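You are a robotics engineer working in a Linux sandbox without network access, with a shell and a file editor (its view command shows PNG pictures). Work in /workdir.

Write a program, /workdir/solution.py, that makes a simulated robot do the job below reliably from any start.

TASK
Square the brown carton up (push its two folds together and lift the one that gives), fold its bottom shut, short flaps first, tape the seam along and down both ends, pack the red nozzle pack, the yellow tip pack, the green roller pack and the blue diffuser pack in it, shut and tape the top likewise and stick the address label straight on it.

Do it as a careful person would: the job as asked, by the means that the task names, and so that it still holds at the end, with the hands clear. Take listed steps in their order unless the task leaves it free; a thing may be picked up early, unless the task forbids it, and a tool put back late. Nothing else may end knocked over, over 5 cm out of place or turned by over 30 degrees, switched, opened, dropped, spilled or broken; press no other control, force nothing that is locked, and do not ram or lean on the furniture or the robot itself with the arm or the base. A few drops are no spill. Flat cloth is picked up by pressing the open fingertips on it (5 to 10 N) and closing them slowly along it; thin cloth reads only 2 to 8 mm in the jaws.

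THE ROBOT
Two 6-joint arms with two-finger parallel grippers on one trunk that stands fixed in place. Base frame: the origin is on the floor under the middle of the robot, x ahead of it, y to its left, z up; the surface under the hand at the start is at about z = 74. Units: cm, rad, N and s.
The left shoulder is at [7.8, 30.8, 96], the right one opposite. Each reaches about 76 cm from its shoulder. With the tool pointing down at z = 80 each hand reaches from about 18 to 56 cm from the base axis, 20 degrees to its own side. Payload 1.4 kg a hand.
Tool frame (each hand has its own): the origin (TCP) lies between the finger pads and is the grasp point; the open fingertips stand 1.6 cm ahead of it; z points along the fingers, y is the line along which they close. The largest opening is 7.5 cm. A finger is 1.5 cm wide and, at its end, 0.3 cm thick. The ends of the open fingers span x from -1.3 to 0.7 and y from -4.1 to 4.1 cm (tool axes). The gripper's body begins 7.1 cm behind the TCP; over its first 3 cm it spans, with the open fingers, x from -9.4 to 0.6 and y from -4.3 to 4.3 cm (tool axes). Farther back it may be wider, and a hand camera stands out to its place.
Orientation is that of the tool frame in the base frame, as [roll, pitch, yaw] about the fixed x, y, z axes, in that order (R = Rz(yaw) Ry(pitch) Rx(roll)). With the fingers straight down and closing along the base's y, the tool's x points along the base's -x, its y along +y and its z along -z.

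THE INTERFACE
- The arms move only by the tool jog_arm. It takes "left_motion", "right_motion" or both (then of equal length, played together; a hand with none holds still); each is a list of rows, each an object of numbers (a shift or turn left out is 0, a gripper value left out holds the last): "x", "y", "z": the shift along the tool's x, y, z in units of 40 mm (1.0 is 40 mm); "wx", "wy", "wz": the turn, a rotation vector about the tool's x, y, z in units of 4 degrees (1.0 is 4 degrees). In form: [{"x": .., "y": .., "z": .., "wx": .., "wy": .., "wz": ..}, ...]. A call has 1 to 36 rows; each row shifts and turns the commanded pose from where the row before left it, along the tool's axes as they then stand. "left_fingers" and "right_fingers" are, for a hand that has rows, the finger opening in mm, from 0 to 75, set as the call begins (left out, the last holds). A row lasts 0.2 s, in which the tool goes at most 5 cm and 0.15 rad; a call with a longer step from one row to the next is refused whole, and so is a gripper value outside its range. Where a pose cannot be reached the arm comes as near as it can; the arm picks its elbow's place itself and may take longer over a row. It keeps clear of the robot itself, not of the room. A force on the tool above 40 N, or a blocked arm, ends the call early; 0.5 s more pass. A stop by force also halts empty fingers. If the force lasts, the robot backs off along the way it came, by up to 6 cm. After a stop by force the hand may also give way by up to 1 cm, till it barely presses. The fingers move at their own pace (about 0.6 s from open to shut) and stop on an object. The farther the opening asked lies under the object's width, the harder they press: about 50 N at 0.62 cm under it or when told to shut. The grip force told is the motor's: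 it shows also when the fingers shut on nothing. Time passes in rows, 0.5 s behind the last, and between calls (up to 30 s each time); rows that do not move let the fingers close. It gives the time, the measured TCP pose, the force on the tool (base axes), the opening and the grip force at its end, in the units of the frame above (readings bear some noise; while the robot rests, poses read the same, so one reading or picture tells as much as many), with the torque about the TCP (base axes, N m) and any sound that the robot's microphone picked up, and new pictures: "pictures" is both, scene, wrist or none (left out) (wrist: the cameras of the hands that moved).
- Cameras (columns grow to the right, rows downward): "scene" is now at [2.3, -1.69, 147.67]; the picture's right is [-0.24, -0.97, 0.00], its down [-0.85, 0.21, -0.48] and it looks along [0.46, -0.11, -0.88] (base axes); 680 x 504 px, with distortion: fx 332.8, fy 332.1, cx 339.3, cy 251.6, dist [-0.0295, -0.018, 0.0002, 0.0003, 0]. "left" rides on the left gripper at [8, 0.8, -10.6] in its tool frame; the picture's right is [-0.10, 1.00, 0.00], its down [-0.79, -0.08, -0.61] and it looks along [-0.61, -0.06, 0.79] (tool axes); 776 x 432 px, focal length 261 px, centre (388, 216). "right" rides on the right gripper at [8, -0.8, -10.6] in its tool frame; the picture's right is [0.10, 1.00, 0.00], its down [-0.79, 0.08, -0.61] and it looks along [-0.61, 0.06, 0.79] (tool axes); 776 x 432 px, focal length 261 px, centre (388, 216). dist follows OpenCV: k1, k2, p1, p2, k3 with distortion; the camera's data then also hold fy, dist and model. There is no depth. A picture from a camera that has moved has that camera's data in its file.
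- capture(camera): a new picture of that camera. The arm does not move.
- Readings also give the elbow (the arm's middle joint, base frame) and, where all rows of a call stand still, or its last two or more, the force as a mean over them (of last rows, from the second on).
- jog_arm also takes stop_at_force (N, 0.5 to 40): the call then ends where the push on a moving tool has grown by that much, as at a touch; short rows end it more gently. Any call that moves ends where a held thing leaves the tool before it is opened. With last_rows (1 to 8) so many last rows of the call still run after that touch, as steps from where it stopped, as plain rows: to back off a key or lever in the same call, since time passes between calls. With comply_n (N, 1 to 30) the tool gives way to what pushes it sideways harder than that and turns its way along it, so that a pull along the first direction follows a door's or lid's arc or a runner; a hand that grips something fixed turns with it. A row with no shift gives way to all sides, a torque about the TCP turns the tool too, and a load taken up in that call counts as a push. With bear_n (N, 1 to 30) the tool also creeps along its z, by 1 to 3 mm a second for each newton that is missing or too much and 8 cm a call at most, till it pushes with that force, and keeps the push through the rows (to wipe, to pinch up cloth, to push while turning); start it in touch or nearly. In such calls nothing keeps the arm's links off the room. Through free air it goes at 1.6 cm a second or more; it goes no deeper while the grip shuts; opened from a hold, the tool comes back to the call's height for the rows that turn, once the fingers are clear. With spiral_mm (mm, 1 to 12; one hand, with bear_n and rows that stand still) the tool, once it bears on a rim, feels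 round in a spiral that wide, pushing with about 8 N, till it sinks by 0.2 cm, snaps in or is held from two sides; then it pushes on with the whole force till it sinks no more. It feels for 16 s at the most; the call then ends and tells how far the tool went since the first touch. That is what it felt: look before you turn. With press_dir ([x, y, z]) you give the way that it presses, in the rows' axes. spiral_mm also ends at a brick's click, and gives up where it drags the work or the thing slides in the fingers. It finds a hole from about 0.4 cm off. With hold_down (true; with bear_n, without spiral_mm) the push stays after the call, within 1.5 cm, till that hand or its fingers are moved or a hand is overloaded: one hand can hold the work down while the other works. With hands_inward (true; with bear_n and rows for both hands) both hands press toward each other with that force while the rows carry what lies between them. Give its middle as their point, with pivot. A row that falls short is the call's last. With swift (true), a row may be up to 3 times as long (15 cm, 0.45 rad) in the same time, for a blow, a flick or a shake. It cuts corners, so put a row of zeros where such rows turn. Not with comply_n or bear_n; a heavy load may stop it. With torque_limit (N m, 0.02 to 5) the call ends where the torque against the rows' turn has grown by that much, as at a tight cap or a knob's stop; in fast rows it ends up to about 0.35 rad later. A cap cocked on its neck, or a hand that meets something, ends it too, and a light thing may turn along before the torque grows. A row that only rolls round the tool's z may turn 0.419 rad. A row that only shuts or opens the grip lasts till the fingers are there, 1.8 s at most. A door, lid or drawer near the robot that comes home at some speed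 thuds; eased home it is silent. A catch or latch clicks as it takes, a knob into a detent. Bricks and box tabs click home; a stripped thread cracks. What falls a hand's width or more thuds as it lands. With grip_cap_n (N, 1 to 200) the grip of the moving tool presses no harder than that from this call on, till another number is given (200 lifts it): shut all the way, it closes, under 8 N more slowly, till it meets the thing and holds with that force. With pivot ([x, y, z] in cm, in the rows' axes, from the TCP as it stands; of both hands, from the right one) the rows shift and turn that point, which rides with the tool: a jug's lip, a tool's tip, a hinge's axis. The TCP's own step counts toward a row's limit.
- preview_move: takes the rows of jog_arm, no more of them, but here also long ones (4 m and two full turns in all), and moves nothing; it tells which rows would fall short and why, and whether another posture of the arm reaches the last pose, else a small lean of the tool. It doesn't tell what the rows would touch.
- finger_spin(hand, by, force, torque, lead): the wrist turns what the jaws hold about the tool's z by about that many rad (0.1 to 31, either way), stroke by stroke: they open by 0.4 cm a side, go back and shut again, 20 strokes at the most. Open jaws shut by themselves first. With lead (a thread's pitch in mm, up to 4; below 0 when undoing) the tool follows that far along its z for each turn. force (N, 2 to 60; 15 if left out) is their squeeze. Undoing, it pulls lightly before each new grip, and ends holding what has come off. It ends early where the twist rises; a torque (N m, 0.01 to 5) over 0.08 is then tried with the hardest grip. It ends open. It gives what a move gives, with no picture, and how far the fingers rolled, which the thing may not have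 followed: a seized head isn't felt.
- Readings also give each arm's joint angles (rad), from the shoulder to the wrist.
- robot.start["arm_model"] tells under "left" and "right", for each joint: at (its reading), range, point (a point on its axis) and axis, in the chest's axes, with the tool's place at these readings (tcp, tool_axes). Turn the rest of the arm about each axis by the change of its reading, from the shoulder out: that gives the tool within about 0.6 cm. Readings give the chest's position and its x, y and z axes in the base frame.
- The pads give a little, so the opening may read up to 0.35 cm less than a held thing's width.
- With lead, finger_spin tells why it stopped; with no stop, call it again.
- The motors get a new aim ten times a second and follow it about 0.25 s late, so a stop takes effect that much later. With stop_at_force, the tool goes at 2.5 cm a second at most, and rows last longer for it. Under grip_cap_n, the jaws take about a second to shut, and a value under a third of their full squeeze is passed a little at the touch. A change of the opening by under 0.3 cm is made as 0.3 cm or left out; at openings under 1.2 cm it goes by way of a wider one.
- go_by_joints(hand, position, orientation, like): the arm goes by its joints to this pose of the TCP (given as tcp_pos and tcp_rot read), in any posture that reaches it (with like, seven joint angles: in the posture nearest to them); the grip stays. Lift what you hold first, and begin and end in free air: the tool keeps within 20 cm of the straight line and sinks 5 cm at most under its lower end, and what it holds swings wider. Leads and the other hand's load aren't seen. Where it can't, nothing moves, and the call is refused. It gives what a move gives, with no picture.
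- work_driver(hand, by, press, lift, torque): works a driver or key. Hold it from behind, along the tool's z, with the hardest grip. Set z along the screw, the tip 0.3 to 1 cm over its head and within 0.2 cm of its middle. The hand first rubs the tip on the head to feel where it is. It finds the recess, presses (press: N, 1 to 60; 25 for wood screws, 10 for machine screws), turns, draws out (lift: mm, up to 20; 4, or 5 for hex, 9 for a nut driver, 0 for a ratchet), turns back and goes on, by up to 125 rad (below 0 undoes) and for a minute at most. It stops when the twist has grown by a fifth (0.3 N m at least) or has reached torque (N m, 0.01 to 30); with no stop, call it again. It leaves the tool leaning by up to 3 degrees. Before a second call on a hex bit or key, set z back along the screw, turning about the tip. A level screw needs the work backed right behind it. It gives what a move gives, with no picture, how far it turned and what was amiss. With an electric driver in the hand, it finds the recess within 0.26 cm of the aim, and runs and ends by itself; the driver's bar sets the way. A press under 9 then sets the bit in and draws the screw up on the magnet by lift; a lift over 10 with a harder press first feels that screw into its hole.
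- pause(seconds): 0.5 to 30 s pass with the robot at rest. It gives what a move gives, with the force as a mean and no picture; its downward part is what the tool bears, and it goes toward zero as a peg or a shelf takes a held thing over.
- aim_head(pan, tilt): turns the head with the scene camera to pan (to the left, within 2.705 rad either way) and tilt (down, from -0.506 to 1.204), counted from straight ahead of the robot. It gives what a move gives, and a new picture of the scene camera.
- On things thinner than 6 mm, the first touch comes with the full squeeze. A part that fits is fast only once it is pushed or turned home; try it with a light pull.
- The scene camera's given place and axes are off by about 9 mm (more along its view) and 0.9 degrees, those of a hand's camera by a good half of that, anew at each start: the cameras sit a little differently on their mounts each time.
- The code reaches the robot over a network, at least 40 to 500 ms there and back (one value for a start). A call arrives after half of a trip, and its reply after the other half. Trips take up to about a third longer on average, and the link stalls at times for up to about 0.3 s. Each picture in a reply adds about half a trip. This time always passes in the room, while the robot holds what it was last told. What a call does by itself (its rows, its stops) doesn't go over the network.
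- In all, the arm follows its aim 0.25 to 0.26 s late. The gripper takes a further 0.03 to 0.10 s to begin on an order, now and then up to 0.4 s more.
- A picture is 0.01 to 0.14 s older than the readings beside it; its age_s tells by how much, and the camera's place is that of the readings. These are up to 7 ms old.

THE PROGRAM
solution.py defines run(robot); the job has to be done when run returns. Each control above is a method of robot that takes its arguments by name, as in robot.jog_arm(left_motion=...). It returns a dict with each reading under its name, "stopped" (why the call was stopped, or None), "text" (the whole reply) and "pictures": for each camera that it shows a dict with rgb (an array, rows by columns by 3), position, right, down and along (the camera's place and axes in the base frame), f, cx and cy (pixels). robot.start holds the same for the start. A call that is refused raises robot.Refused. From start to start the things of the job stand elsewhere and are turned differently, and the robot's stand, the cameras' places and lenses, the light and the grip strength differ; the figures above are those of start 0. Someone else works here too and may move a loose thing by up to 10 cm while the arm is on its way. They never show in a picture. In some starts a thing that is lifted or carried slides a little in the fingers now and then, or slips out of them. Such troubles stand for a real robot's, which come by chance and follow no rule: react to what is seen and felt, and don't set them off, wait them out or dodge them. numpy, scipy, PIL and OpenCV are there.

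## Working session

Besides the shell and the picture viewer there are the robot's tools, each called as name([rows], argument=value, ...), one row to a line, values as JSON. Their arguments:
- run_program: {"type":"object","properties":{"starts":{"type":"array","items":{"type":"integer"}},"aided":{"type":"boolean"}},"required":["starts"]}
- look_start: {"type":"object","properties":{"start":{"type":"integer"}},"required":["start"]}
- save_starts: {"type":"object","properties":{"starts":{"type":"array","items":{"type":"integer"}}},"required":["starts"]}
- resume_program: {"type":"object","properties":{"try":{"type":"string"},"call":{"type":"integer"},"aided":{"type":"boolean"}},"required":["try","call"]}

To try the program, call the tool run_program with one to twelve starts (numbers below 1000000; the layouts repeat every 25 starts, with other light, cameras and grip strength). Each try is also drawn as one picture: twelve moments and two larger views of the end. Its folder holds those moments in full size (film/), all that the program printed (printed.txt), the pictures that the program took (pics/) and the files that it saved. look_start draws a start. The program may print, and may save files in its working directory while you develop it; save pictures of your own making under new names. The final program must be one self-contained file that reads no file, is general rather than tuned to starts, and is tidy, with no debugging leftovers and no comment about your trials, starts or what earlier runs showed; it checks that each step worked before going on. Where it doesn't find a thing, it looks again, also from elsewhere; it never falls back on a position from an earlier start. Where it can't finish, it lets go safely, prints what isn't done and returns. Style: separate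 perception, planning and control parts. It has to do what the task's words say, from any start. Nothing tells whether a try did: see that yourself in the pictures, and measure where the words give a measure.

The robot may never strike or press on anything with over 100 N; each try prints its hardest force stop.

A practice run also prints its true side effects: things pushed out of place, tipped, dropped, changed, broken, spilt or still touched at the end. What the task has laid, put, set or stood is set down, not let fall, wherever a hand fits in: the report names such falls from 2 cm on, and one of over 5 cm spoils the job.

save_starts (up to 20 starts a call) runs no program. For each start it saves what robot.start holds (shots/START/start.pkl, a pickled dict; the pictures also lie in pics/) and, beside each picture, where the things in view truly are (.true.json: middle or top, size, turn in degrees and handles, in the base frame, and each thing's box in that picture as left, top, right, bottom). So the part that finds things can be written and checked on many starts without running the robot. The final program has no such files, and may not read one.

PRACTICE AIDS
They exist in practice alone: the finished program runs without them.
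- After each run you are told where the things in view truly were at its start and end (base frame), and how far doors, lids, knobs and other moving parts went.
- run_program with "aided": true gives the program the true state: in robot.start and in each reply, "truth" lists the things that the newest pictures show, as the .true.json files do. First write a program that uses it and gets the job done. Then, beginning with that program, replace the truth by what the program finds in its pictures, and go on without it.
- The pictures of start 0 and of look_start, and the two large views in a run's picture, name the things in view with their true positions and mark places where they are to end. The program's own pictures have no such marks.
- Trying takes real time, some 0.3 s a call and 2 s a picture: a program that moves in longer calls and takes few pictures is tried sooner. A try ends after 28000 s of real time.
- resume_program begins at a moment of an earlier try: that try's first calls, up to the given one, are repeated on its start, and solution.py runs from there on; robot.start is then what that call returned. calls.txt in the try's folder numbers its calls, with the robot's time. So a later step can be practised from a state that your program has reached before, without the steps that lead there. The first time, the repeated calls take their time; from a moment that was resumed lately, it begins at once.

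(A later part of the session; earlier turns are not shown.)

```bash
cd /workdir; cat src/c_poses.py
```

```text
# --- The flat carton ---

# A fingertip that presses on something flat: where (in that thing's frame) and how the hand leans.
Press = namedtuple("Press", "point lean swing camera")
LEANS = tuple(itertools.product((25, 35, 45, 55, 62, 68), (0, -30, 30), (-1, 1)))


def press_pose(side, frame, press, height=0.0, force=None):
    point = spot(frame, *press.point) + UP * height
    pose = placing(point, leaning(azimuth_from(side, point) + press.swing, press.lean, press.camera), finger_edge(-press.camera))
    return pose if force is None else bearing(side, pose, (point, force))


def plan_press(side, frames, points, blocks, table, touched=()):
    """How a fingertip can press on one of the points of a flat thing all along its frames."""
    def rate(press):
        if not all(within(table, spot(frame, *press.point), 2.5) for frame in frames):
            return -1.0
        poses = [press_pose(side, frame, press) for frame in frames] + [press_pose(side, frames[0], press, 3.0)]
        return fitness(side, poses, hand_balls(side, 0.0), blocks, touched)

    return best_of([Press(point, *lean) for point in points for lean in LEANS], rate,
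                   lambda press: 0.001 * (abs(press.lean - 35) + abs(press.swing)) + 0.01 * (press.camera != INWARD[side])
                   + 0.01 * points.index(press.point))


def plan_pull(name, pack, blocks, table):
    """A hand, frames and a press that pull a far pack towards that hand's shoulder; None if there are none."""
    for side in sorted(SIDES, key=lambda side: norm(pack.p - SHOULDER[side])):
        for swing, length in itertools.product((0, 25, -25, 50, -50), (9.0, 6.0)):
            way = rot_z(azimuth_from(side, pack.p) + swing) @ -AHEAD
            frames = sweep(pack, shifted(pack, way * length), 4)
            if min(gap_between(block_on(frame, PACKS[name]), blocks) for frame in frames[1:]) > 1.0:
                press = plan_press(side, frames, [tuple(pack.R.T @ way * -0.4 + UP * PACKS[name][2])], blocks, table)
                if press:
                    return frames, {side: press}
    return None


def sweep(start, goal, count=5):
    return [between(start, goal, t) for t in np.linspace(0, 1, count)]


def plan_drag(start, goal, blocks, table):
    """Frames and two presses that drag the flat carton to a goal, or as far towards it as one go allows; None if none do."""
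    points = {"left": [(x, y, 1.1) for y in (5, 8, 0) for x in (0, -4, 4, 9, -9)],
              "right": [(x, y, 1.3) for y in (-19, -15, -23) for x in (0, -4, 4, 9, -9)]}
    for part in (1.0, 0.6, 0.35):
        frames = sweep(start, between(start, goal, part))
        presses = {side: plan_press(side, frames, points[side], blocks, table) for side in SIDES}
        if all(presses.values()) and all(ball_clearance(*[arm_balls(side, press_pose(side, frame, presses[side]), hand_balls(side, 0.0))
                                                          for side in SIDES]) > 2.0 for frame in frames):
            return frames, presses
    return None


FORK_OPENING, OVERBEND = 0.5, 133.0
BRACING_TIP, FORK_TIP = finger_edge(1), finger_edge(-1, FORK_OPENING)


def bracing_pose(carton, point, angle=0.0, force=np.zeros(3)):
    """The left fingertip at the fold that stays down; it leans and then backs away as the short walls pass an angle."""
    point = point + carton.R @ LEFT * max(0.0, 9.2 * math.tan(math.radians(max(angle - 90, 0))) - 5.0)
    pose = placing(point, leaning(yaw_of(carton.R) - 65, np.interp(angle, (30, 105), (28, 58)), -1), BRACING_TIP)
    return bearing("left", pose, (point, force))


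def fork_pose(carton, point, force=np.zeros(3)):
    """The right fingertips, a little apart, at the fold that gives."""
    return bearing("right", placing(point, leaning(yaw_of(carton.R) + 65, 40, 1), FORK_TIP), (point, force))


def fold_arc(angle, radius=SHORT_WALL):
    """How far the fold that gives has come, in the carton's frame, when the short walls stand at an angle."""
    return vec(0.0, SHORT_WALL - radius * cos(angle), radius * sin(angle) - 0.5)


def plan_squaring_place(carton, station, blocks, table, bother):
    """Where the flat carton is best squared: where it lies, unless a place by the station is worth the bother."""
    def rate(frame):
        braced, giving = spot(frame, 0, FOLD_BRACED, 0), spot(frame, 0, FOLD_GIVING, 0)
        along = frame.R @ LEFT
        if not within(table, [braced + 3 * along, giving - 3 * along, frame.p], 6.0):
            return -1.0
        swept = min(gap_between(flat_block(f), blocks) for f in sweep(carton, frame)[1:]) - min(gap_between(flat_block(carton), blocks), 1.5)
        left = [bracing_pose(frame, braced + 0.5 * UP, angle) for angle in (0, 105, OVERBEND)]
        right = [fork_pose(frame, giving - 3.5 * along)] + [fork_pose(frame, giving + frame.R @ fold_arc(angle)) for angle in (60, OVERBEND)]
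        return min(0.05 + swept / 10, fitness("left", left, hand_balls("left", 0.0), blocks), fitness("right", right, hand_balls("right", FORK_OPENING), blocks))

    def cost(frame):
        offset = frame.p - station.p + 7.0 * LEFT
        return 0.008 * norm(offset * vec(1, 0.7, 0)) + 0.003 * abs(yaw_of(frame.R) + 3) + bother * (frame is not carton)

    places = [on_table(station.p[0] + x, station.p[1] + y, yaw) for x in range(-6, 5, 2) for y in range(-11, 6, 2) for yaw in (-15, -3, 9)]
    return best_of([carton] + places, rate, cost)


# --- Squeezing the box between two fingertips; a frame then stands for the point between them ---

Hold = namedtuple("Hold", "pitch lean")
LEVEL_HOLDS = tuple(Hold(pitch, lean) for pitch in range(-30, 100, 10) for lean in (24, 30, 40, 50, 60))
ROLLING_HOLDS = tuple(Hold(pitch, lean) for pitch in range(50, 95, 5) for lean in (35, 45, 55))
LIGHT_SQUEEZE, FIRM_SQUEEZE, STAND_OFF = 5.5, 8.0, 2.8


def squeeze_pose(side, frame, hold, gap=0.0, force=0.0):
    forward, inward = rot_y(-hold.pitch), INWARD[side] * LEFT
    R = tool_axes(forward @ -UP * cos(hold.lean) + inward * sin(hold.lean), forward @ -AHEAD)
    point = frame.p - frame.R @ inward * (HALF_LENGTH + gap)
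    pose = placing(point, frame.R @ R, finger_edge(INWARD[side]))
    return bearing(side, pose, (point, frame.R @ inward * force + 0.5 * UP)) if force else pose


def plan_holds(frames, holds, carton, blocks, least=0.0):
    """For both hands, a hold that lasts through the frames; None if there is none."""
    def rate(side, hold):
        hand = hand_balls(side, 0.0)
        poses = [squeeze_pose(side, frame, hold) for frame in frames[1::2]] + [squeeze_pose(side, frames[k], hold, STAND_OFF) for k in (0, -1)]
        commands = [squeeze_pose(side, frame, hold, 0.0, FIRM_SQUEEZE) for frame in frames[::2]]
        return min(reach_margin(side, *commands), 0.03 + fitness(side, [squeeze_pose(side, frames[0], hold)], hand, [], [carton]),
                   fitness(side, poses, hand, [*blocks, *ROBOT_BLOCKS])) - least

    chosen = {side: best_of(holds, functools.partial(rate, side), lambda hold: 0.0006 * abs(hold.lean - 43)) for side in SIDES}
    return chosen if all(chosen.values()) else None


def plan_shift(box, goal, form, blocks):
    """Where the box can be slid and turned to, the goal or part of the way, with the frames and holds for it; or None."""
    for part, (aside, least) in itertools.product((1.0, 0.6, 0.35), ((0.0, 0.04), (-4.5, 0.04), (0.0, 0.0), (-4.5, 0.0))):
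        place = between(box, goal, part)
        frames = [Pose(spot(frame, aside, 0, form.firm), frame.R) for frame in sweep(box, place)]
        holds = plan_holds(frames, LEVEL_HOLDS, form.solid(box), blocks, least)
        if holds:
            return place, frames, holds
    return None


def plan_roll(start, end, ahead, carton, blocks):
    """Frames and holds that roll the box forward onto the face that lies ahead of the grip; None if none do."""
    high = start.p[2] - TABLE

    def edge(angle):
        return rot_y(angle) @ vec(ahead, 0, -high)

    def landed(angle):
        return Pose(spot(end, -high, 0, 0) - end.R @ edge(angle), end.R)

    for turn in (90, 85, 80, 75, 70):
        frames = [start]
        for t in np.linspace(0, 1, 7):
            p, R = between(start, landed(turn), t)
            frames.append(Pose(vec(*p[:2], TABLE + 1.5 - edge(turn * t)[2]), R @ rot_y(turn * t)))
        frames += [Pose(landed(angle).p - UP * sink, end.R @ rot_y(turn)) for angle, sink in ((turn, 0), (45 + turn / 2, 0.3), (90, 0.3))]
        holds = plan_holds(frames, ROLLING_HOLDS, carton, blocks, 0.03)
        if holds:
            return frames, holds
    return None


# --- The flaps ---

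def flap_contacts(flap, top, angle, back=0.0):
    """In the box's frame: the point, tool axes and force of the fingertip that folds a flap and of the one that braces the box."""
    m, hinge = INWARD[flap.side], top + flap.rise
    if flap.end > 90:
        radius, lateral = np.interp(angle, (0, 45, 100), (5.6, 5.0, 5.4)), np.zeros(3)
        folding, bracing = pointing(np.interp(angle, (60, 130), (40, 24)), m * 90), pointing(40, -m * 90)
    else:
        radius, lateral = np.interp(angle, (0, 30, 60), (5.6, 5.0, 4.4)), LEFT * 0.5 * m
        folding, bracing = pointing(45, m * 55), pointing(55, -35) if flap.side == "right" else pointing(50, 75)
    force = flap.reach / 11.0 * np.interp(angle, (0, 15, 30, 45), (16, 26, 33, 36)) / radius
    way = np.interp(angle, (0, 15, 75, 90, 150), (10, 18, 72, 90, 150))
    tip = flap.out * (flap.half - radius * sin(angle) + 0.7 * cos(angle) + back) + UP * (hinge + radius * cos(angle) + 0.4 * sin(angle))
    wall = -flap.out * (flap.half + 0.8 + back) + UP * (hinge - 1.8)
    return {flap.side: (tip + lateral, folding, -force * (flap.out * cos(way) + UP * sin(way))),
            other(flap.side): (wall - lateral, bracing, force * flap.out * max(cos(way), 0.0))}


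def contact_pose(side, box, point, axes, force, effort=1.0):
    return bearing(side, placing(spot(box, *point), box.R @ axes), (spot(box, *point), box.R @ force * effort))


def flap_poses(box, flap, top, angle, back=0.0, effort=0.0):
    return {side: contact_pose(side, box, *contact, effort) for side, contact in flap_contacts(flap, top, angle, back).items()}


def straddle_pose(box, height, force=0.0):
    """The open left hand with one fingertip on each long flap."""
    point = spot(box, 0, 3.0, height)
    return bearing("left", placing(point, box.R @ pointing(40, -90)), (point, -UP * force))


# --- The packs ---

# Where a pack goes in the box: the hand's place across and along, its lean and pitch, and how far off its middle the pack is held.
Slot = namedtuple("Slot", "across along lean pitch overhang")
SLOTS = {"red": Slot(-2.7, -1.8, -7, 12, 2.4), "yellow": Slot(3.6, -6.0, 12, 34, -1.2),
         "green": Slot(-2.9, -6.2, -7, 34, -0.6), "blue": Slot(4.0, -1.8, 12, 12, 2.0)}
GRIP_HEIGHT, BOX_FLOOR, HOVER = 2.4, 0.7, 5.0

# How a pack is taken: the hand's azimuth as seen from the pack, its pitch and how far off its middle the pack is held.
Pick = namedtuple("Pick", "azimuth pitch overhang")


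def pick_pose(pack, pick, height=0.0):
    way = pack.R @ rot_z(pick.azimuth)
    return Pose(pack.p + way @ vec(pick.overhang, 0, GRIP_HEIGHT + height), way @ pointing(pick.pitch))


def picks_of(name, overhang):
    square = PACKS[name][0] - PACKS[name][1] < 0.1
    return [Pick(azimuth, pitch, overhang) for azimuth in range(0, 360, 90 if square else 180) for pitch in (6, 12, 20, 27, 34, 40, 45)]


def pick_fitness(side, pack, pick, blocks, opening=FULL_OPENING):
    return fitness(side, [pick_pose(pack, pick), pick_pose(pack, pick, HOVER)], hand_balls(side, opening), blocks)


def plan_pick(name, pack, blocks, least=0.0):
    """How the left hand takes a pack so that it will lie level in its slot, or None."""
    slot = SLOTS[name]
    picks = [pick for pick in picks_of(name, slot.overhang) if abs(pick.pitch - slot.pitch) <= 22]
    return best_of(picks, lambda pick: pick_fitness("left", pack, pick, blocks) - least, lambda pick: 0.006 * abs(pick.pitch - slot.pitch))


def plan_set_aside(side, name, pack, blocks, needed, table, standing):
    """A pick and a free place for a pack, outside the needed room, from which the left hand can pack it later; or None."""
    def rate(option):
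        pick, place = option
        solid = block_on(place, PACKS[name])
        if not within(table, corners(solid), 2.5) or reach_margin(side, pick_pose(place, pick)) < 0.02:
            return -1.0
        room = min(gap_between(solid, needed), gap_between(solid, blocks) - 2.8)
        if room < 0 or not plan_pick(name, place, [*blocks, *standing], 0.04):
            return -1.0
        return min(0.08 + room / 25, usable[pick], pick_fitness(side, place, pick, blocks))

    usable = {pick: pick_fitness(side, pack, pick, blocks) for pick in picks_of(name, 0.0)}
    picks = sorted((pick for pick in usable if usable[pick] > 0), key=lambda pick: 0.002 * abs(pick.pitch - 25) - usable[pick])[:3]
    options = [(pick, on_table(x, y, azimuth - pick.azimuth)) for pick in picks for azimuth in (-90, -45, 0, 45)
               for x in np.arange(26.0, 66.0, 2.5) for y in np.arange(-10.0, 45.0, 2.5)]
    return best_of(options, rate, lambda option: 0.0012 * norm(option[1].p - vec(42, 38, TABLE)))


def packing_way(box, slot):
    """The left hand's poses from above the open box down to a slot."""
    def at(across, along, height, lean, pitch):
        return Pose(spot(box, across, along, height), box.R @ rot_y(-lean) @ pointing(pitch, -90))
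    low = BOX_FLOOR + GRIP_HEIGHT
    return [at(0, -5.6, 22.0, 6, 38), at(0, -6.1, 11.5, 3, 36), at(slot.across, slot.along - 0.2, low + 3.5, slot.lean, slot.pitch),
            at(slot.across, slot.along, low, slot.lean, slot.pitch)]


def plan_station(blocks, table):
    """Where the box stands while it is folded and packed."""
    def rate(box):
        poses = {"left": [pose for slot in SLOTS.values() for pose in packing_way(box, slot)], "right": []}
        for flap, top in itertools.product(FLAPS, (BOTTOM_UP, UPRIGHT)):
            for step in ((0, 2.5, 0), (45, 0, 1), (flap.end, 0, 1)):
                for side, pose in flap_poses(box, flap, top, *step).items():
                    poses[side].append(pose)
        return min(0.06 + edge_distance(table, corners(box_block(box, 0))) / 25, 0.04 + gap_between(block_on(box, (26, 24, 1)), blocks) / 25,
                   *(0.04 + fitness(side, poses[side], hand_balls(side, 0.0), blocks) for side in SIDES))

    places = [on_table(x, y, 0) for x in range(34, 52) for y in range(-9, 6)]
    return best_of(places, rate, lambda box: 0.004 * norm(box.p - vec(42.5, -3.5, TABLE)))


def room_needed(station):
    """The room that the box and the hands take at the station, with what the box hides behind it."""
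    return [block_on(station, (80.0, 60.0, 10.0), x=22.0, y=-12.0)]


# --- The tape gun ---

GUN_GRASP = Pose(vec(-5.8, -1.75, -0.8), pointing(-12, 180))
GUN_MIDDLE, GUN_WEIGHT = vec(2.2, -1.0, 0.0), 5.0
GUN_BALLS = np.array([(3.75 + 3 * cos(a), 0.85 + 3 * sin(a), 0, 3.0) for a in range(0, 360, 60)] + [(11.5, -2.8, 0, 2.8)]
                     + [(14.15, -5.05, z, 1.3) for z in (-1.7, 1.7)] + [(x, -1.75, 0, 1.6) for x in (-14, -11, -8)], float)
GUN_IN_HAND = np.column_stack([(GUN_BALLS[:, :3] - GUN_GRASP.p) @ GUN_GRASP.R, GUN_BALLS[:, 3]])
WALL = HALF_LENGTH + ROLLER_RADIUS

# Where the roller waits behind the box to be looked at: along the seam, above the box's top, and the gun's lean.
LINING_UP = (-17.5, -2.0, -3)


def gun_grasp_pose(gun, height=0.0):
    return Pose(spot(gun, *(GUN_GRASP.p + UP * (GUN_HEIGHT + height))), gun.R @ GUN_GRASP.R)


def carrying(pose):
    """The command under which the right hand stands at a pose with the gun's weight in it."""
    return bearing("right", pose, (spot(pose, *(GUN_MIDDLE - GUN_GRASP.p) @ GUN_GRASP.R), UP * GUN_WEIGHT))


def gun_fitness(gun, blocks):
    """Above zero where the gun lies so that it can be taken up for taping."""
    return fitness("right", [gun_grasp_pose(gun, height) for height in (0.0, 8.0)], hand_balls("right", 6.0), blocks)


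# How the end of the handle is held to tow the gun over the table; as the jaws shut, they turn the gun by skew.
Tow = namedtuple("Tow", "pitch lean skew")
TOW_POINT = vec(-12.8, -1.75, 0.0)


def towing_pose(gun, tow, height=0.0):
    return placing(spot(gun, *TOW_POINT) + UP * (1.8 + height), gun.R @ pointing(tow.pitch, 0, tow.lean))


def turned_about(frame, point, angle):
    """A frame turned about one of its points."""
    return Pose(spot(Pose(spot(frame, *point), frame.R @ rot_z(angle)), *-point), frame.R @ rot_z(angle))


def gun_sweep(start, goal):
    """The gun's frames on a way along which its roll runs straight."""
    ends = [Pose(spot(frame, *GUN_ROLL), frame.R) for frame in (start, goal)]
    return [Pose(spot(frame, *-GUN_ROLL), frame.R) for frame in sweep(*ends)]


def plan_tow(gun, places, suits, cost, blocks, table):
    """The frames and the hold by which the gun is towed to the cheapest of the places that suits; None if none does."""
    def reached(frame, tow):
        return fitness("right", [towing_pose(frame, tow, height) for height in (0.0, HOVER)], hand_balls("right", 5.5), blocks)

    tows = [Tow(*values) for values in itertools.product((10, 20, 30, 40, 48), (0, -6, -12), (0, -10, -20, -28))]
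    starts = {tow: turned_about(gun, TOW_POINT, tow.skew) for tow in tows}
    margins = {tow: reached(starts[tow], tow) for tow in tows}
    room = min(2.0, *(gap_between(part, blocks) for part in gun_blocks(gun)))

    def tow_to(place):
        return best_of([tow for tow in tows if margins[tow] > 0], lambda tow: min(margins[tow], reached(place, tow)),
                       lambda tow: 0.004 * abs(tow.lean) + 0.003 * abs(tow.skew) + 0.0005 * abs(tow.pitch - 25))

    def rate(place):
        margin = suits(place)
        tow = tow_to(place) if margin > 0 else None
        if tow is None:
            return -1.0
        parts = [part for frame in gun_sweep(starts[tow], place)[1:] for part in gun_blocks(frame)]
        return min(margin, margins[tow] + 0.05, reached(place, tow) + 0.05, edge_distance(table, corners(parts[-2])) / 20,
                   0.1 + (min(gap_between(part, blocks) for part in parts) - room) / 10)

    place = best_of(places, rate, cost)
    return place and (gun_sweep(starts[tow_to(place)], place), tow_to(place))


def plan_tow_ready(gun, blocks, table):
    """A short tow to where the gun can be taken up."""
    places = [shifted(turned_about(gun, GUN_ROLL, turn), vec(x, y, 0)) for x in range(-24, 13, 3) for y in range(-18, 19, 3)
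              for turn in range(-21, 90, 7)]
    return plan_tow(gun, places, lambda place: gun_fitness(place, blocks) - 0.07,
                    lambda place: 0.004 * norm(spot(place, *GUN_ROLL) - spot(gun, *GUN_ROLL)) + 0.0012 * angle_between(place.R, gun.R), blocks, table)


def plan_tow_home(gun, home, blocks, table):
    """A tow back to where the gun was found, as closely as the arm can."""
    places = [shifted(turned_about(home, vec(0, 0, 0), turn), vec(x, y, 0)) for x in (0, -1, -2) for y in (0, 1, 2) for turn in range(0, -21, -4)]
    return plan_tow(gun, places, lambda place: 0.1, lambda place: 0.02 * norm(place.p - home.p) + 0.003 * angle_between(place.R, home.R), blocks, table)


def taping_pose(box, at, lean, roller=GUN_ROLLER, force=None):
    """The right hand when the roller is at a point of the box's frame and the gun's handle leans ahead of it by an angle."""
    way = box.R @ LEFT
    down = -UP * cos(lean) - way * sin(lean)
    R = np.column_stack([down, np.cross(np.cross(UP, way), down), np.cross(UP, way)])
    point = spot(box, *at)
    pose = Pose(point + R @ (GUN_GRASP.p - roller), R @ GUN_GRASP.R)
    if force is None:
        return pose
    return bearing("right", pose, (point + R @ (GUN_MIDDLE - roller), UP * GUN_WEIGHT), (point, box.R @ vec(0, *force)))


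def taping_course(box, top):
    """Some poses of the right hand along the tape's course: before the left hand lets go of the flaps, and after it."""
    first = (LINING_UP, (-WALL - 3.5, -5.5, -10), (-WALL - 1.5, 1.2, -10), (-4.0, 1.2, 0))
    second = ((8.0, 1.2, 52), (WALL, 0.0, 52), (WALL, -6.5, 52), (WALL, -6.5, 22), (WALL + 4.0, -5.5, 22))
    return [[taping_pose(box, (0, along, top + height), lean, force=(0, 0)) for along, height, lean in part] for part in (first, second)]


def plan_hold_down(box, top, blocks):
    """A pose of the shut left hand on the taped box that keeps farthest from the gun at the second end."""
    gun_hand = np.vstack([hand_balls("right", 2.6), GUN_IN_HAND])
    gun_arm = np.vstack([arm_balls("right", pose, gun_hand) for pose in taping_course(box, top)[1]])

    def rate(pose):
        margin = fitness("left", [pose, shifted(pose, UP * 3)], hand_balls("left", 0.0), blocks)
        return margin if margin < 0.03 else min(margin, 0.03 + ball_clearance(arm_balls("left", pose, hand_balls("left", 0.0)), gun_arm) / 100)

    return best_of([placing(spot(box, 3.8, along, top), pointing(pitch, azimuth)) for along in (-3, -1, 1)
                    for pitch in (30, 40, 50) for azimuth in range(-115, -30, 15)], rate)


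def plan_taping_place(station, top, blocks, table):
    """Where and how the box stands while it is taped."""
    gun_hand = np.vstack([hand_balls("right", 2.6), GUN_IN_HAND])

    def rate(box):
        course = sum(taping_course(box, top), [])
        margin = min(reach_margin("right", *course), reach_margin("left", straddle_pose(box, top + 9.0), straddle_pose(box, top, 20)),
                     0.1 + edge_distance(table, corners(box_block(box, 0))) / 30)
        for pose in course if margin > 0 else ():
            margin = min(margin, (clearance(arm_balls("right", pose, gun_hand), blocks) - 1.0) / 15)
        return min(margin, min(gap_between(box_block(frame, 1), blocks) for frame in sweep(station, box)) / 15) if margin > 0 else margin

    places = [on_table(x, y, yaw) for x in np.arange(35, 53, 1.5) for y in np.arange(-18, 8, 1.5) for yaw in (54, 58)]
    return best_of(places, rate, lambda box: 0.003 * norm(box.p - station.p + 3 * LEFT) + 0.002 * abs(yaw_of(box.R) - 57))


# --- The label ---

# How the label is held: the hand's azimuth as seen from the label, how steeply it dips, and the camera's side.
Pinch = namedtuple("Pinch", "swing dip camera")
LABEL_OVERLAP = 1.8


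def label_pose(label, pinch, along, height=0.0):
    """The left hand with its fingertips that far onto the label."""
    tip = spot(label, along - LABEL_LENGTH / 2, 0, FEEDER_HEIGHT + height)
    return placing(tip, leaning(yaw_of(label.R) + pinch.swing, 90 - pinch.dip, pinch.camera))


def laying_pose(box, pinch, back, height, turn=0.0):
    """The left hand holding the label by its end over the box's top."""
    tip = spot(box, 0, LABEL_LENGTH / 2 - LABEL_OVERLAP + back, UPRIGHT + height)
    return placing(tip, leaning(yaw_of(box.R) - 90 + pinch.swing + turn, 90 - max(pinch.dip, 22), pinch.camera))


def plan_label(label, box, blocks, table):
    """A place for the box, best where it stands, and a pinch with which the label can be taken and laid on it; or None."""
    def rate(option):
        place, pinch = option
        solid = box_block(place, UPRIGHT)
        taking = [label_pose(label, pinch, along, height) for along, height in ((LABEL_OVERLAP, 0), (-2.5, 0), (-6, 5))]
        laying = [laying_pose(place, pinch, back, height) for back, height in ((0, 1.2), (0, 7), (7, 3))]
        margin = min(reach_margin("left", *taking, *laying), 0.1 + edge_distance(table, corners(solid)) / 30)
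        if margin < 0:
            return margin
        margin = min(margin, fitness("left", taking, hand_balls("left", 3.0), [solid], blocks),
                     fitness("left", laying, hand_balls("left", 0.0), blocks, [solid]) + 0.05, gap_between(solid, blocks) / 15)
        return margin if margin < 0 or place is box or holdable(*place.p[:2], yaw_of(place.R)) else -1.0

    @functools.lru_cache(maxsize=None)
    def holdable(*place):
        frame = on_table(*place)
        return plan_holds([shifted(frame, UP * shut_form(UPRIGHT).firm)] * 2, LEVEL_HOLDS, box_block(frame, UPRIGHT), blocks, 0.02)

    pinches = [Pinch(*values) for values in itertools.product((0, -10, 10, -20, 20, -30, 30), (14, 20, 26), (1, -1))]
    places = [box] + [on_table(box.p[0] + x, y, yaw) for x in (-6, -3, 0) for y in range(-24, 13, 3) for yaw in (0, 15, 30, 45)]
    return best_of(list(itertools.product(places, pinches)), rate,
                   lambda option: 0.001 * (abs(option[1].swing) + 2 * abs(option[1].dip - 18)) + 0.002 * norm(option[0].p - box.p)
                   + 0.08 * (option[0] is not box))


def plan_dab(box, blocks):
    """The pose of the shut right hand that presses on a point of the label, as a function of that point and the force."""
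    def pose(axes, across, along, height, force=0.0):
        point = spot(box, across, along, UPRIGHT + height)
        return bearing("right", placing(point, box.R @ pointing(*axes)), (point, -UP * force))

    def rate(axes):
        return 0.2 + fitness("right", [pose(axes, x, y, 0.0) for x in (-2.2, 2.2) for y in (-4.0, 4.0)], hand_balls("right", 0.0), blocks)

    axes = max(itertools.product((20, 30, 40, 50), (20, 0, -20, -40)), key=lambda axes: min(rate(axes), 0.3) - 0.001 * (axes[0] - axes[1]))
    return functools.partial(pose, axes)
```

```bash
cd /workdir; cat src/d_control.py src/c_planning.py
```

```text
# =====================================================================================================================
# Control: moving the soft arms and the head, and the steps of the job.
# =====================================================================================================================

class Trouble(Exception):
    """A step did not work."""


def expect(condition, trouble):
    """Passes on what holds, and raises Trouble for what does not."""
    if not condition:
        raise Trouble(trouble)
    return condition


def together(steps):
    """A list of goals for some hands, as a list for each hand."""
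    return {side: [step[side] for step in steps] for side in steps[0]}


class Arms:
    """Keeps the commanded pose of both hands and turns tool poses into the robot's rows."""

    def __init__(self, robot):
        self.robot = robot
        self.reply = robot.start
        self.aim = {side: self.pose(side) for side in SIDES}
        self.load = {side: np.zeros((0, 4)) for side in SIDES}
        self.heard = ""

    def pose(self, side):
        turn = Rotation.from_euler("xyz", self.reply[side + "_tcp_rot"]).as_matrix()
        return Pose(np.array(self.reply[side + "_tcp_pos"], float), turn)

    def point(self, side, offset=TIP):
        return spot(self.pose(side), *offset)

    def opening(self, side):
        return float(self.reply[side + "_finger_gap"])

    def hand(self, side):
        return np.vstack([hand_balls(side, round(self.opening(side), 1)), self.load[side]])

    def lagging(self, side, goal):
        """The command for a goal close by, given how far the hand lags behind its command here."""
        now, aim = self.pose(side), self.aim[side]
        return Pose(goal.p + aim.p - now.p, aim.R @ now.R.T @ goal.R)

    def send(self, paths, fingers, options):
        """One call of the robot. Returns whether the hands were sent all the way."""
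        call = dict(options)
        ways = {side: [self.aim[side]] + path for side, path in paths.items()}
        for side, way in ways.items():
            steps = [np.r_[a.R.T @ (b.p - a.p), np.degrees(turn_of(a.R.T @ b.R))] / 4.0 for a, b in zip(way, way[1:])]
            call[side + "_motion"] = [dict(zip(("x", "y", "z", "wx", "wy", "wz"), map(float, step))) for step in steps]
        call.update({side + "_fingers": float(np.clip(10 * value, 0, 75)) for side, value in fingers.items()})
        try:
            self.reply = self.robot.jog_arm(**call)
        except self.robot.Refused as refusal:
            raise Trouble(f"a move was refused: {refusal}") from refusal
        self.heard += str(self.reply.get("heard") or "")
        short = re.search(r"out of reach.*?row (\d+).*?short by ([\d.]+) cm and ([\d.]+) rad", self.reply["text"])
        for side, way in ways.items():
            if self.reply["stopped"]:
                self.aim[side] = self.pose(side)
            elif short:
                a, b = way[int(short[1]) - 1], way[int(short[1])]
                missing = (float(short[2]) + 20 * float(short[3])) / (norm(b.p - a.p) + 20 * norm(turn_of(a.R.T @ b.R)) + 1e-6)
                self.aim[side] = between(b, a, min(missing, 1.0))
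            else:
                self.aim[side] = way[-1]
        expect(not self.reply["stopped"], f"a move was stopped: {self.reply['stopped']}")
        return not short

    def move(self, goals, step=1.0, turn=3.5, fingers=None, wait=0, **options):
        """Moves hands in step along straight lines through their goals, at most step cm and turn degrees a row."""
        goals = {side: goal if isinstance(goal, list) else [goal] for side, goal in goals.items()}
        at = {side: self.aim[side] for side in goals}
        paths = {side: [] for side in goals}
        for k in range(max(map(len, goals.values()))):
            to = {side: within_reach(side, goal[min(k, len(goal) - 1)]) for side, goal in goals.items()}
            count = 1 + int(max(max(norm(to[s].p - at[s].p) / step, angle_between(at[s].R, to[s].R) / turn) for s in to))
            for side in to:
                paths[side] += [between(at[side], to[side], (i + 1) / count) for i in range(count)]
            at = to
        paths = {side: path + path[-1:] * wait for side, path in paths.items()}
        return all(self.send({side: path[first:first + 36] for side, path in paths.items()}, fingers or {}, options)
                   for first in range(0, max(map(len, paths.values())), 36))

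    def grip(self, side, opening, force=200.0):
        self.move({side: self.aim[side]}, fingers={side: opening}, wait=3, grip_cap_n=force)

    def let_go(self, side, opening):
        self.load[side] = np.zeros((0, 4))
        self.grip(side, opening)

    def settle(self, goals, fingers=None, tolerance=0.3):
        """Takes out what the hands lag behind their goals, and sets the fingers meanwhile."""
        for _ in range(3):
            again = {}
            for side, goal in goals.items():
                now, aim = self.pose(side), self.aim[side]
                if norm(goal.p - now.p) > tolerance or side in (fingers or {}):
                    again[side] = Pose(aim.p + np.clip(goal.p - now.p, -1.5, 1.5), between(now, goal, 0.7).R @ now.R.T @ aim.R)
            if again:
                self.move(again, fingers=fingers, wait=1 if fingers else 0)
            fingers = None

    def travel(self, goals, blocks, keep=2.5, shut=True):
        """Brings hands to their goals by ways that keep clear of the blocks and of each other; empty hands shut."""
        goals = {side: goal for side, goal in goals.items() if not alike(goal, self.aim[side], 0.05, 0.2)}
        hands = {side: self.hand(side) for side in SIDES}
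        ways = {}
        for order in itertools.permutations(goals):
            at, ways = dict(self.aim), {}
            for side in order:
                beside = arm_balls(other(side), at[other(side)], hands[other(side)])
                ways[side], at[side] = plan_travel(side, at[side], goals[side], hands[side], blocks, beside, keep), goals[side]
            if all(ways.values()):
                break
        expect(all(ways.values()), "there is no free way for a hand")
        both = len(ways) == 2 and in_step(ways, hands)
        for part in [both] if both else [{side: way} for side, way in ways.items()]:
            fingers = {side: 0.0 for side in part if shut and not len(self.load[side]) and self.opening(side) > 0.2
                       and clearance(arm_balls(side, self.pose(side), hands[side]), blocks) > 0.5}
            expect(self.move(part, step=4.8, turn=8.2, fingers=fingers), "a hand fell short on its way")

    def pause(self, seconds):
        self.reply = self.robot.pause(seconds=seconds)


class Eyes:
    """Takes pictures and finds the things in them."""

    HEAD_POSES = ((0.0, 1.0), (-0.45, 0.95), (0.35, 1.0))

    def __init__(self, robot, arms):
        self.robot, self.arms = robot, arms
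        self.mount, self.head = np.zeros(6), None

    def picture(self, head):
        if head == self.head:
            return self.robot.capture(camera="scene")["pictures"]["scene"]
        self.head = head
        return self.robot.aim_head(pan=head[0], tilt=head[1])["pictures"]["scene"]

    def calibrate(self):
        heads = ((-0.75, 1.1), (0.0, 1.2), (0.75, 1.1), (0.0, 0.65), self.HEAD_POSES[0])
        self.mount = calibrate_head([self.picture(head) for head in heads][::-1])

    def scene(self, head=HEAD_POSES[0]):
        hiding = [arm_balls(side, self.arms.pose(side), hand_balls(side, round(self.arms.opening(side), 1))) for side in SIDES]
        return View(self.picture(head), self.mount, np.vstack(hiding))

    def hand(self, side):
        return View(self.robot.capture(camera=side)["pictures"][side])

    def find(self, finders):
        """The fits of those things that are found, each by its finder; for what is missed the head looks again, turned."""
        found = {}
        for head in self.HEAD_POSES:
            view = self.scene(head)
            fits = {name: finder(view) for name, finder in finders.items() if name not in found}
            found.update({name: fit.values for name, fit in fits.items() if trusted(fit)})
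            if len(found) == len(finders):
                break
        return found


# =====================================================================================================================
# Planning: what the hands would hit, ways that keep clear of it, and the hands' poses for each step of the job.
# =====================================================================================================================

TABLE_BLOCK = block((70.0, 0.0, TABLE - 10.0), 0.0, (110.0, 200.0, 20.0))
ROBOT_BLOCKS = [block((0.0, 0.0, STAND_TOP - 20.0), 0.0, (2 * STAND_FRONT + 1.0, 95.0, 41.0)),
                block((-2.5, 0.0, 120.0), 0.0, (12.0, 12.0, 70.0))]
PARKED = {side: Pose(vec(20.0, -50.0 * INWARD[side], 98.0), pointing(10, -55 * INWARD[side])) for side in SIDES}


def other(side):
    return SIDES[side == "left"]


@functools.lru_cache(maxsize=64)
def hand_balls(side, opening):
    """Balls (x, y, z, radius in tool axes) that cover the fingers, the gripper's body and the hand camera."""
    balls = []
    for back in np.linspace(0.0, 8.7, 7):
        for x in np.linspace(0.6, -0.7 - back, 2 + int(back / 2)):
            for y in (opening / 2, opening / 2 + min(FINGER_THICKNESS + 0.25 * back, 2.2)):
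                balls += [(x, y, 1.6 - back, 0.0), (x, -y, 1.6 - back, 0.0)]
    balls += [(x, y, -8.6, 1.5) for x in (-8.0, -5.6, -3.2, -0.8) for y in (-3.0, 0.0, 3.0)]
    balls += [(-HAND_CRANK, 0.0, z, 3.3) for z in (-11.5, -14.0, -16.6)]
    y = -0.8 * INWARD[side]
    return np.array(balls + [(2.0, y, -11.5, 1.0), (4.5, y, -11.5, 1.0), (8.3, y, -11.2, 2.0)])


def arm_balls(side, pose, hand):
    """Balls (x, y, z, radius in the room) that cover a hand at a pose and its arm."""
    places, axes, _ = arm_chain(side, solve_joints(side, pose)[0])
    shoulder, elbow, wrist, bend = places[1:5]
    links = [np.r_[end + (elbow - end) * t, 4.0] for end in (wrist, shoulder) for t in (0.0, 0.25, 0.5, 0.75)]
    links += [np.r_[point - 5.5 * INWARD[side] * axes[4], 3.5] for point in (bend, (bend + wrist) / 2)]
    return np.vstack([np.column_stack([pose.p + hand[:, :3] @ pose.R.T, hand[:, 3]]), links, np.r_[elbow, 4.0]])


def ball_clearance(a, b):
    a, b = a[a[:, 3] > 0], np.vstack([b[b[:, 3] > 0], b[b[:, 3] == 0][::3]])
    return (np.linalg.norm(a[:, None, :3] - b[None, :, :3], axis=2) - a[:, None, 3] - b[None, :, 3]).min()


def fitness(side, poses, hand, blocks, touched=()):
    """Above zero where an arm reaches the poses and keeps clear of the blocks; only the fingers may meet what is touched."""
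    margin = min(reach_margin(side, *poses), 0.15)
    for pose in poses:
        if margin > 0:
            balls = arm_balls(side, pose, hand)
            margin = min(margin, (clearance(balls, blocks) - 0.6) / 10, clearance(balls[balls[:, 3] > 0], [TABLE_BLOCK, *touched]) / 10)
    return margin


def best_of(options, rate, cost=lambda option: 0.0):
    """Of the options that rate above zero, the best once its cost is taken off; None if there is none."""
    best, highest = None, -np.inf
    for price, option in sorted(((cost(option), option) for option in options), key=lambda pair: pair[0]):
        if 0.15 - price <= highest:
            break
        rating = min(rate(option), 0.15)
        if rating > 0 and rating - price > highest:
            best, highest = option, rating - price
    return best


def joint_line(a, b):
    count = int(np.abs((b - a) * (12, 12, 8, 8, 8, 8)).max()) + 1
    return [a + (b - a) * (k + 1) / count for k in range(count)]


def plan_travel(side, start, goal, hand, blocks, other_arm, keep):
    """Tool poses from start to goal that keep clear of the blocks and the other arm, or None."""
    blocks = [*blocks, TABLE_BLOCK, *ROBOT_BLOCKS]

    def room(pose):
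        balls = arm_balls(side, pose, hand)
        return min(clearance(balls, blocks), ball_clearance(balls, other_arm) - 1.0)

    ends = [(pose, room(pose)) for pose in (start, goal)]
    if ball_clearance(arm_balls(side, goal, hand), other_arm) < 0:
        return None

    def free(a, b):
        for q in joint_line(a, b):
            pose = arm_chain(side, q)[2]
            need = min([keep] + [at - 0.2 + 0.2 * norm(pose.p - end.p) for end, at in ends])
            if room(pose) < need:
                return False
        return True

    random = np.random.default_rng(0)
    first, last = (np.clip(solve_joints(side, pose)[0], JOINT_LOW, JOINT_HIGH) for pose in (start, goal))
    trees = [[first]], [[last]]
    way = [first, last] if free(first, last) else None
    for attempt in range(900):
        if way:
            break
        grown, facing = trees[attempt % 2], trees[1 - attempt % 2]
        branch = grown[random.integers(len(grown))]
        pose = arm_chain(side, branch[-1])[2]
        step = (5 * UP - 4 * pose.R[:, 2]) * random.uniform(0, 2) + random.normal(0, 4, 3)
        q, margin = solve_joints(side, Pose(pose.p + step, turned_by(random.normal(0, 0.2, 3)) @ pose.R))
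        if margin < 0.05 or not free(branch[-1], q):
            continue
        grown.append(branch + [q])
        nearest = min(facing, key=lambda b: norm(b[-1] - q))
        if free(q, nearest[-1]):
            way = (grown[-1] + nearest[::-1])[::1 - 2 * (attempt % 2)]
    if not way:
        return None
    joints, at = [], 0
    while at < len(way) - 1:
        far = next(k for k in range(len(way) - 1, at, -1) if k == at + 1 or free(way[at], way[k]))
        joints += joint_line(way[at], way[far])
        at = far
    return [arm_chain(side, q)[2] for q in joints[:-1]] + [goal]


def in_step(ways, hands):
    """Both arms' ways stretched to one length, or None if the arms would then meet."""
    count = max(map(len, ways.values()))
    stretched = {side: [way[math.ceil((k + 1) * len(way) / count) - 1] for k in range(count)] for side, way in ways.items()}
    for left, right in zip(stretched["left"][:-1], stretched["right"]):
        if ball_clearance(arm_balls("left", left, hands["left"]), arm_balls("right", right, hands["right"])) < 4.0:
            return None
    return stretched
```

```bash
cd /workdir; cat src/a_geometry.py
```

```text
import contextlib
import functools
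import itertools
import math
import re
from collections import namedtuple

import cv2
import numpy as np
from scipy import optimize
from scipy.spatial.transform import Rotation

# =====================================================================================================================
# Geometry: frames, the arms' kinematics and the sizes of the things. Lengths are in cm, angles in degrees unless said.
# =====================================================================================================================

AHEAD, LEFT, UP = np.eye(3)
TABLE = 74.0
SIDES = ("left", "right")
INWARD = {"left": -1.0, "right": 1.0}

Pose = namedtuple("Pose", "p R")
Block = namedtuple("Block", "centre R half")


def vec(*values):
    return np.array(values, float)


def norm(v):
    return float(np.linalg.norm(v))


def unit(v):
    return np.asarray(v, float) / norm(v)


def sin(angle):
    return math.sin(math.radians(angle))


def cos(angle):
    return math.cos(math.radians(angle))


def wrap(angle, period=360.0):
    return (angle + period / 2) % period - period / 2


def rot_x(angle):
    c, s = cos(angle), sin(angle)
    return np.array([[1, 0, 0], [0, c, -s], [0, s, c]])


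def rot_y(angle):
    c, s = cos(angle), sin(angle)
    return np.array([[c, 0, s], [0, 1, 0], [-s, 0, c]])


def rot_z(angle):
    c, s = cos(angle), sin(angle)
    return np.array([[c, -s, 0], [s, c, 0], [0, 0, 1]])


def turn_of(R):
    """The rotation vector (rad) of a rotation matrix."""
    return cv2.Rodrigues(np.asarray(R, float))[0].ravel()


def turned_by(w):
    """The rotation matrix of a rotation vector (rad)."""
    return cv2.Rodrigues(np.asarray(w, float))[0]


def angle_between(Ra, Rb):
    return math.degrees(math.acos(np.clip((np.trace(Ra.T @ Rb) - 1) / 2, -1, 1)))


def pointing(pitch, yaw=0.0, roll=0.0):
    """Tool axes with the fingers down, then leaning forward by pitch and to the left by roll, then turned by yaw."""
    return rot_z(yaw) @ rot_x(roll) @ rot_y(-pitch) @ np.diag([-1.0, 1.0, -1.0])


def tool_axes(z, x):
    """Tool axes with the fingers along z and the camera's side towards x."""
    z = unit(z)
    x = unit(x - z * np.dot(x, z))
    return np.column_stack([x, np.cross(z, x), z])


def leaning(azimuth, lean, camera):
    """Tool axes with one finger above the other, leaning towards an azimuth, and the camera to the left (1) or right (-1)."""
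    return tool_axes(rot_z(azimuth) @ vec(sin(lean), 0, -cos(lean)), rot_z(azimuth) @ LEFT * camera)


TIP = vec(0.0, 0.0, 1.6)
FINGER_THICKNESS, FULL_OPENING = 0.3, 7.5


def finger_edge(sign, opening=0.0):
    """The outer edge of one fingertip, in tool axes."""
    return TIP + LEFT * sign * (opening / 2 + FINGER_THICKNESS)


def placing(point, R, offset=TIP):
    """The tool pose that puts a point of the hand (offset, in tool axes) on a point of the room."""
    return Pose(point - R @ offset, R)


def shifted(pose, shift):
    return Pose(pose.p + shift, pose.R)


def between(a, b, t):
    return Pose(a.p + (b.p - a.p) * t, a.R @ turned_by(turn_of(a.R.T @ b.R) * t))


# An arm's links, its joints' limits (rad) and their stiffness (N m / rad).
SHOULDER = {side: vec(6.01, -30.0 * INWARD[side], 96.02) for side in SIDES}
SHOULDER_OUT, UPPER_ARM, FOREARM, FOREARM_BEND, WRIST_LINK, HAND_LINK, HAND_CRANK = 2.0, 26.4, 25.225, 0.24, 7.39, 16.64, 4.4
JOINT_LOW = vec(-2.583, -1.536, 0.035, -1.536, 0.035, -2.059)
JOINT_HIGH = vec(3.019, 2.059, 3.054, 1.536, 3.107, 2.059)
JOINT_STIFFNESS = vec(80, 80, 80, 10, 10, 10)
CAMERA_HEAD = vec(8.3, 0.8, -11.2)
STAND_FRONT, STAND_TOP = 16.0, 85.5


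def solve_joints(side, pose):
    """The joint angles for a tool pose, and by how much (rad) the tightest joint stays within its limits."""
    m = INWARD[side]
    wrist = pose.p - HAND_LINK * pose.R[:, 2] - HAND_CRANK * pose.R[:, 0] - SHOULDER[side]
    pan = math.atan2(wrist[1], wrist[0])
    local = rot_z(-math.degrees(pan)) @ pose.R
    bend = math.asin(min(1.0, max(-1.0, -local[1, 2])))
    pitch = (math.atan2(local[0, 2], local[2, 2]) + 1.0) % (2 * math.pi) - 1.0
    roll = math.atan2(local[1, 0], local[1, 1])
    out = math.hypot(wrist[0], wrist[1]) - SHOULDER_OUT - WRIST_LINK * math.sin(pitch)
    high = wrist[2] - WRIST_LINK * math.cos(pitch)
    span = math.hypot(out, high)
    elbow = math.acos(min(1.0, max(-1.0, (span ** 2 - UPPER_ARM ** 2 - FOREARM ** 2) / (2 * UPPER_ARM * FOREARM))))
    lift = math.atan2(out, high) - math.atan2(FOREARM * math.sin(elbow), UPPER_ARM + FOREARM * math.cos(elbow))
    q = vec(m * pan, lift, elbow + FOREARM_BEND, pitch - lift - elbow - FOREARM_BEND, math.pi / 2 + m * bend, m * roll)
    return q, min((q - JOINT_LOW).min(), (JOINT_HIGH - q).min(), (UPPER_ARM + FOREARM - span) / 12.0)


def arm_chain(side, q):
    """For joint angles: the places and axes of the six joints, and the tool pose."""
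    m = INWARD[side]
    plane = rot_z(math.degrees(m * q[0]))
    pitch = q[1] + q[2] + q[3]
    places = [SHOULDER[side], SHOULDER[side] + SHOULDER_OUT * plane[:, 0]]
    for length, angle in ((UPPER_ARM, q[1]), (FOREARM, q[1] + q[2] - FOREARM_BEND), (WRIST_LINK, pitch)):
        places.append(places[-1] + length * (math.sin(angle) * plane[:, 0] + math.cos(angle) * UP))
    wrist = plane @ rot_y(math.degrees(pitch))
    R = wrist @ rot_x(math.degrees(m * (q[4] - math.pi / 2))) @ rot_z(math.degrees(m * q[5]))
    axes = [m * UP, plane[:, 1], plane[:, 1], plane[:, 1], m * wrist[:, 0], m * R[:, 2]]
    tool = Pose(places[4] + HAND_LINK * R[:, 2] + HAND_CRANK * R[:, 0], R)
    return np.array(places + [places[4]]), np.array(axes), tool


def reach_margin(side, *poses):
    """How well the arm reaches all these poses, with its camera clear of the stand and the table; below zero it cannot."""
    least = np.inf
    for pose in poses:
        x, _, z = pose.p + pose.R @ (CAMERA_HEAD * vec(1, -INWARD[side], 1))
        room = min(math.hypot(max(x - STAND_FRONT, 0), max(z - STAND_TOP, 0)) - 3.0, z - TABLE - 3.5)
        least = min(least, solve_joints(side, pose)[1], room / 12.0)
    return least


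def within_reach(side, pose):
    """The pose itself, or the one that the arm comes to with its joints held just within their limits."""
    q, margin = solve_joints(side, pose)
    if margin > 0.01:
        return pose
    q[2] = max(q[2], FOREARM_BEND + 0.12)
    return arm_chain(side, np.clip(q, JOINT_LOW + 0.012, JOINT_HIGH - 0.012))[2]


def bearing(side, pose, *loads):
    """The command under which the soft arm stands at a pose while the hand exerts forces; a load is (point, force in N)."""
    q = solve_joints(side, pose)[0]
    places, axes, tool = arm_chain(side, q)
    torques = sum(np.einsum("ij,ij->i", np.cross((point - places) / 100.0, force), axes) for point, force in loads)
    moved = arm_chain(side, q + torques / JOINT_STIFFNESS)[2]
    return Pose(pose.p + moved.p - tool.p, moved.R @ tool.R.T @ pose.R)


def exerted(side, aim, pose, point):
    """The force (N) that a hand exerts at a point, told by how far its joints have given way; the wrist rubs least."""
    q = solve_joints(side, pose)[0]
    places, axes, _ = arm_chain(side, q)
    weights = vec(1, 1, 1, 8, 8, 8)
    levers = np.cross(axes, (point - places) / 100.0) * weights[:, None]
    return np.linalg.lstsq(levers, (solve_joints(side, aim)[0] - q) * JOINT_STIFFNESS * weights, rcond=None)[0]


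def yaw_of(R):
    return math.degrees(math.atan2(R[1, 0], R[0, 0]))


def azimuth_from(side, point):
    """The direction in which an arm stretches towards a point."""
    return math.degrees(math.atan2(point[1] - SHOULDER[side][1], point[0] - SHOULDER[side][0]))


def on_table(x, y, yaw):
    """A frame that lies on the table."""
    return Pose(vec(x, y, TABLE), rot_z(yaw))


def spot(frame, x, y, z):
    """A point given in a frame."""
    return frame.p + frame.R @ vec(x, y, z)


def block(centre, yaw, size):
    return Block(np.asarray(centre, float), rot_z(yaw), np.asarray(size, float) / 2)


def block_on(frame, size, x=0.0, y=0.0):
    """A block that stands on a frame's plane."""
    return Block(spot(frame, x, y, size[2] / 2), frame.R, np.asarray(size, float) / 2)


def corners(solid):
    return solid.centre + np.array(list(itertools.product((-1, 1), repeat=3))) * solid.half @ solid.R.T


def clearance(balls, blocks):
    """The least distance between balls and blocks; below zero they overlap."""
    least = np.inf
    for centre, R, half in blocks:
        beyond = np.abs((balls[:, :3] - centre) @ R) - half
        distance = np.linalg.norm(np.maximum(beyond, 0), axis=1) + np.minimum(beyond.max(axis=1), 0)
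        least = min(least, (distance - balls[:, 3]).min())
    return least


def gap_between(solid, blocks):
    """The distance along the table between a block that stands on it and other blocks."""
    across = [np.linspace(-half, half, 2 + int(half)) for half in solid.half[:2]]
    points = [vec(*(solid.centre + solid.R @ vec(x, y, 0))[:2], TABLE + 0.5, 0.0) for x, y in itertools.product(*across)]
    return clearance(np.array(points), blocks)


def edge_distance(table, points):
    """How far the outermost of the points lies within the table's edges."""
    return float((table.half[:2] - np.abs((np.atleast_2d(points) - table.centre) @ table.R)[:, :2]).min())


def within(table, points, margin=0.0):
    return edge_distance(table, points) > margin


def alike(a, b, distance, angle):
    return norm(a.p - b.p) < distance and angle_between(a.R, b.R) < angle


# The carton: its frame lies under its middle, with y along the seam. While it is flat, the frame lies under the middle
# of the lower long wall, with the bottom flaps towards -x and the fold that gives on the -y side.
HALF_WIDTH, HALF_LENGTH, FLAP = 7.85, 11.35, 7.5
HALF_TUBE = 12.55
FLAT_SIZE, FLAT_MIDDLE = (2 * HALF_TUBE, 37.0, 1.0), -7.5
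BOTTOM_UP, UPRIGHT = 17.85, 10.45
FOLD_BRACED, FOLD_GIVING, SHORT_WALL = 11.0, -26.0, 15.0

# The upper flaps of the standing box, in the order of folding: the hand that folds it, its outward direction, how far
# out and how far above the box's top its hinge lies, its half length, how far it is folded and where it then rests.
Flap = namedtuple("Flap", "name side out half rise reach end rest")
FLAPS = (Flap("left", "left", LEFT, 11.15, -0.6, 7.4, 141.0, 90.0), Flap("right", "right", -LEFT, 11.15, -0.6, 7.4, 141.0, 90.0),
         Flap("far", "right", AHEAD, 7.7, -0.25, 11.0, 90.0, 53.0), Flap("near", "left", -AHEAD, 7.7, -0.25, 11.0, 90.0, 53.0))

PACKS = {"red": (8.0, 5.4, 3.0), "yellow": (6.2, 4.2, 2.8), "green": (4.6, 4.6, 3.2), "blue": (7.2, 3.6, 3.0)}

# The label's frame lies under its middle, with x towards the back of the feeder.
LABEL_LENGTH, LABEL_WIDTH, FEEDER_HEIGHT = 11.4, 7.6, 7.5

# The tape gun: x runs from the handle to the roller, z along the roll's axis; lying, its middle is at GUN_HEIGHT.
GUN_HEIGHT, TAPE_WIDTH = 2.9, 4.8
GUN_ROLL, ROLL_RADIUS = vec(3.75, 0.85, 0.0), 5.4
GUN_ROLLER, ROLLER_RADIUS = vec(14.15, -5.05, 0.0), 1.2
GUN_HANDLE = Block(vec(-8.7, -1.75, 0.0), np.eye(3), vec(6.3, 1.3, 1.1))


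def flat_block(frame):
    return block_on(frame, FLAT_SIZE, y=FLAT_MIDDLE)


def box_block(frame, height):
    return block_on(frame, (2 * HALF_WIDTH, 2 * HALF_LENGTH, height))


def feeder_block(label):
    return block_on(label, (11.8, 12.0, FEEDER_HEIGHT), x=2.6)


def gun_blocks(frame):
    return [block_on(frame, (12.6, 2.6, 4.0), -8.7, -1.75), block_on(frame, (10.8, 10.8, 5.6), 3.75, 0.85),
            block_on(frame, (8.0, 7.5, 5.8), 12.0, -2.7)]
```

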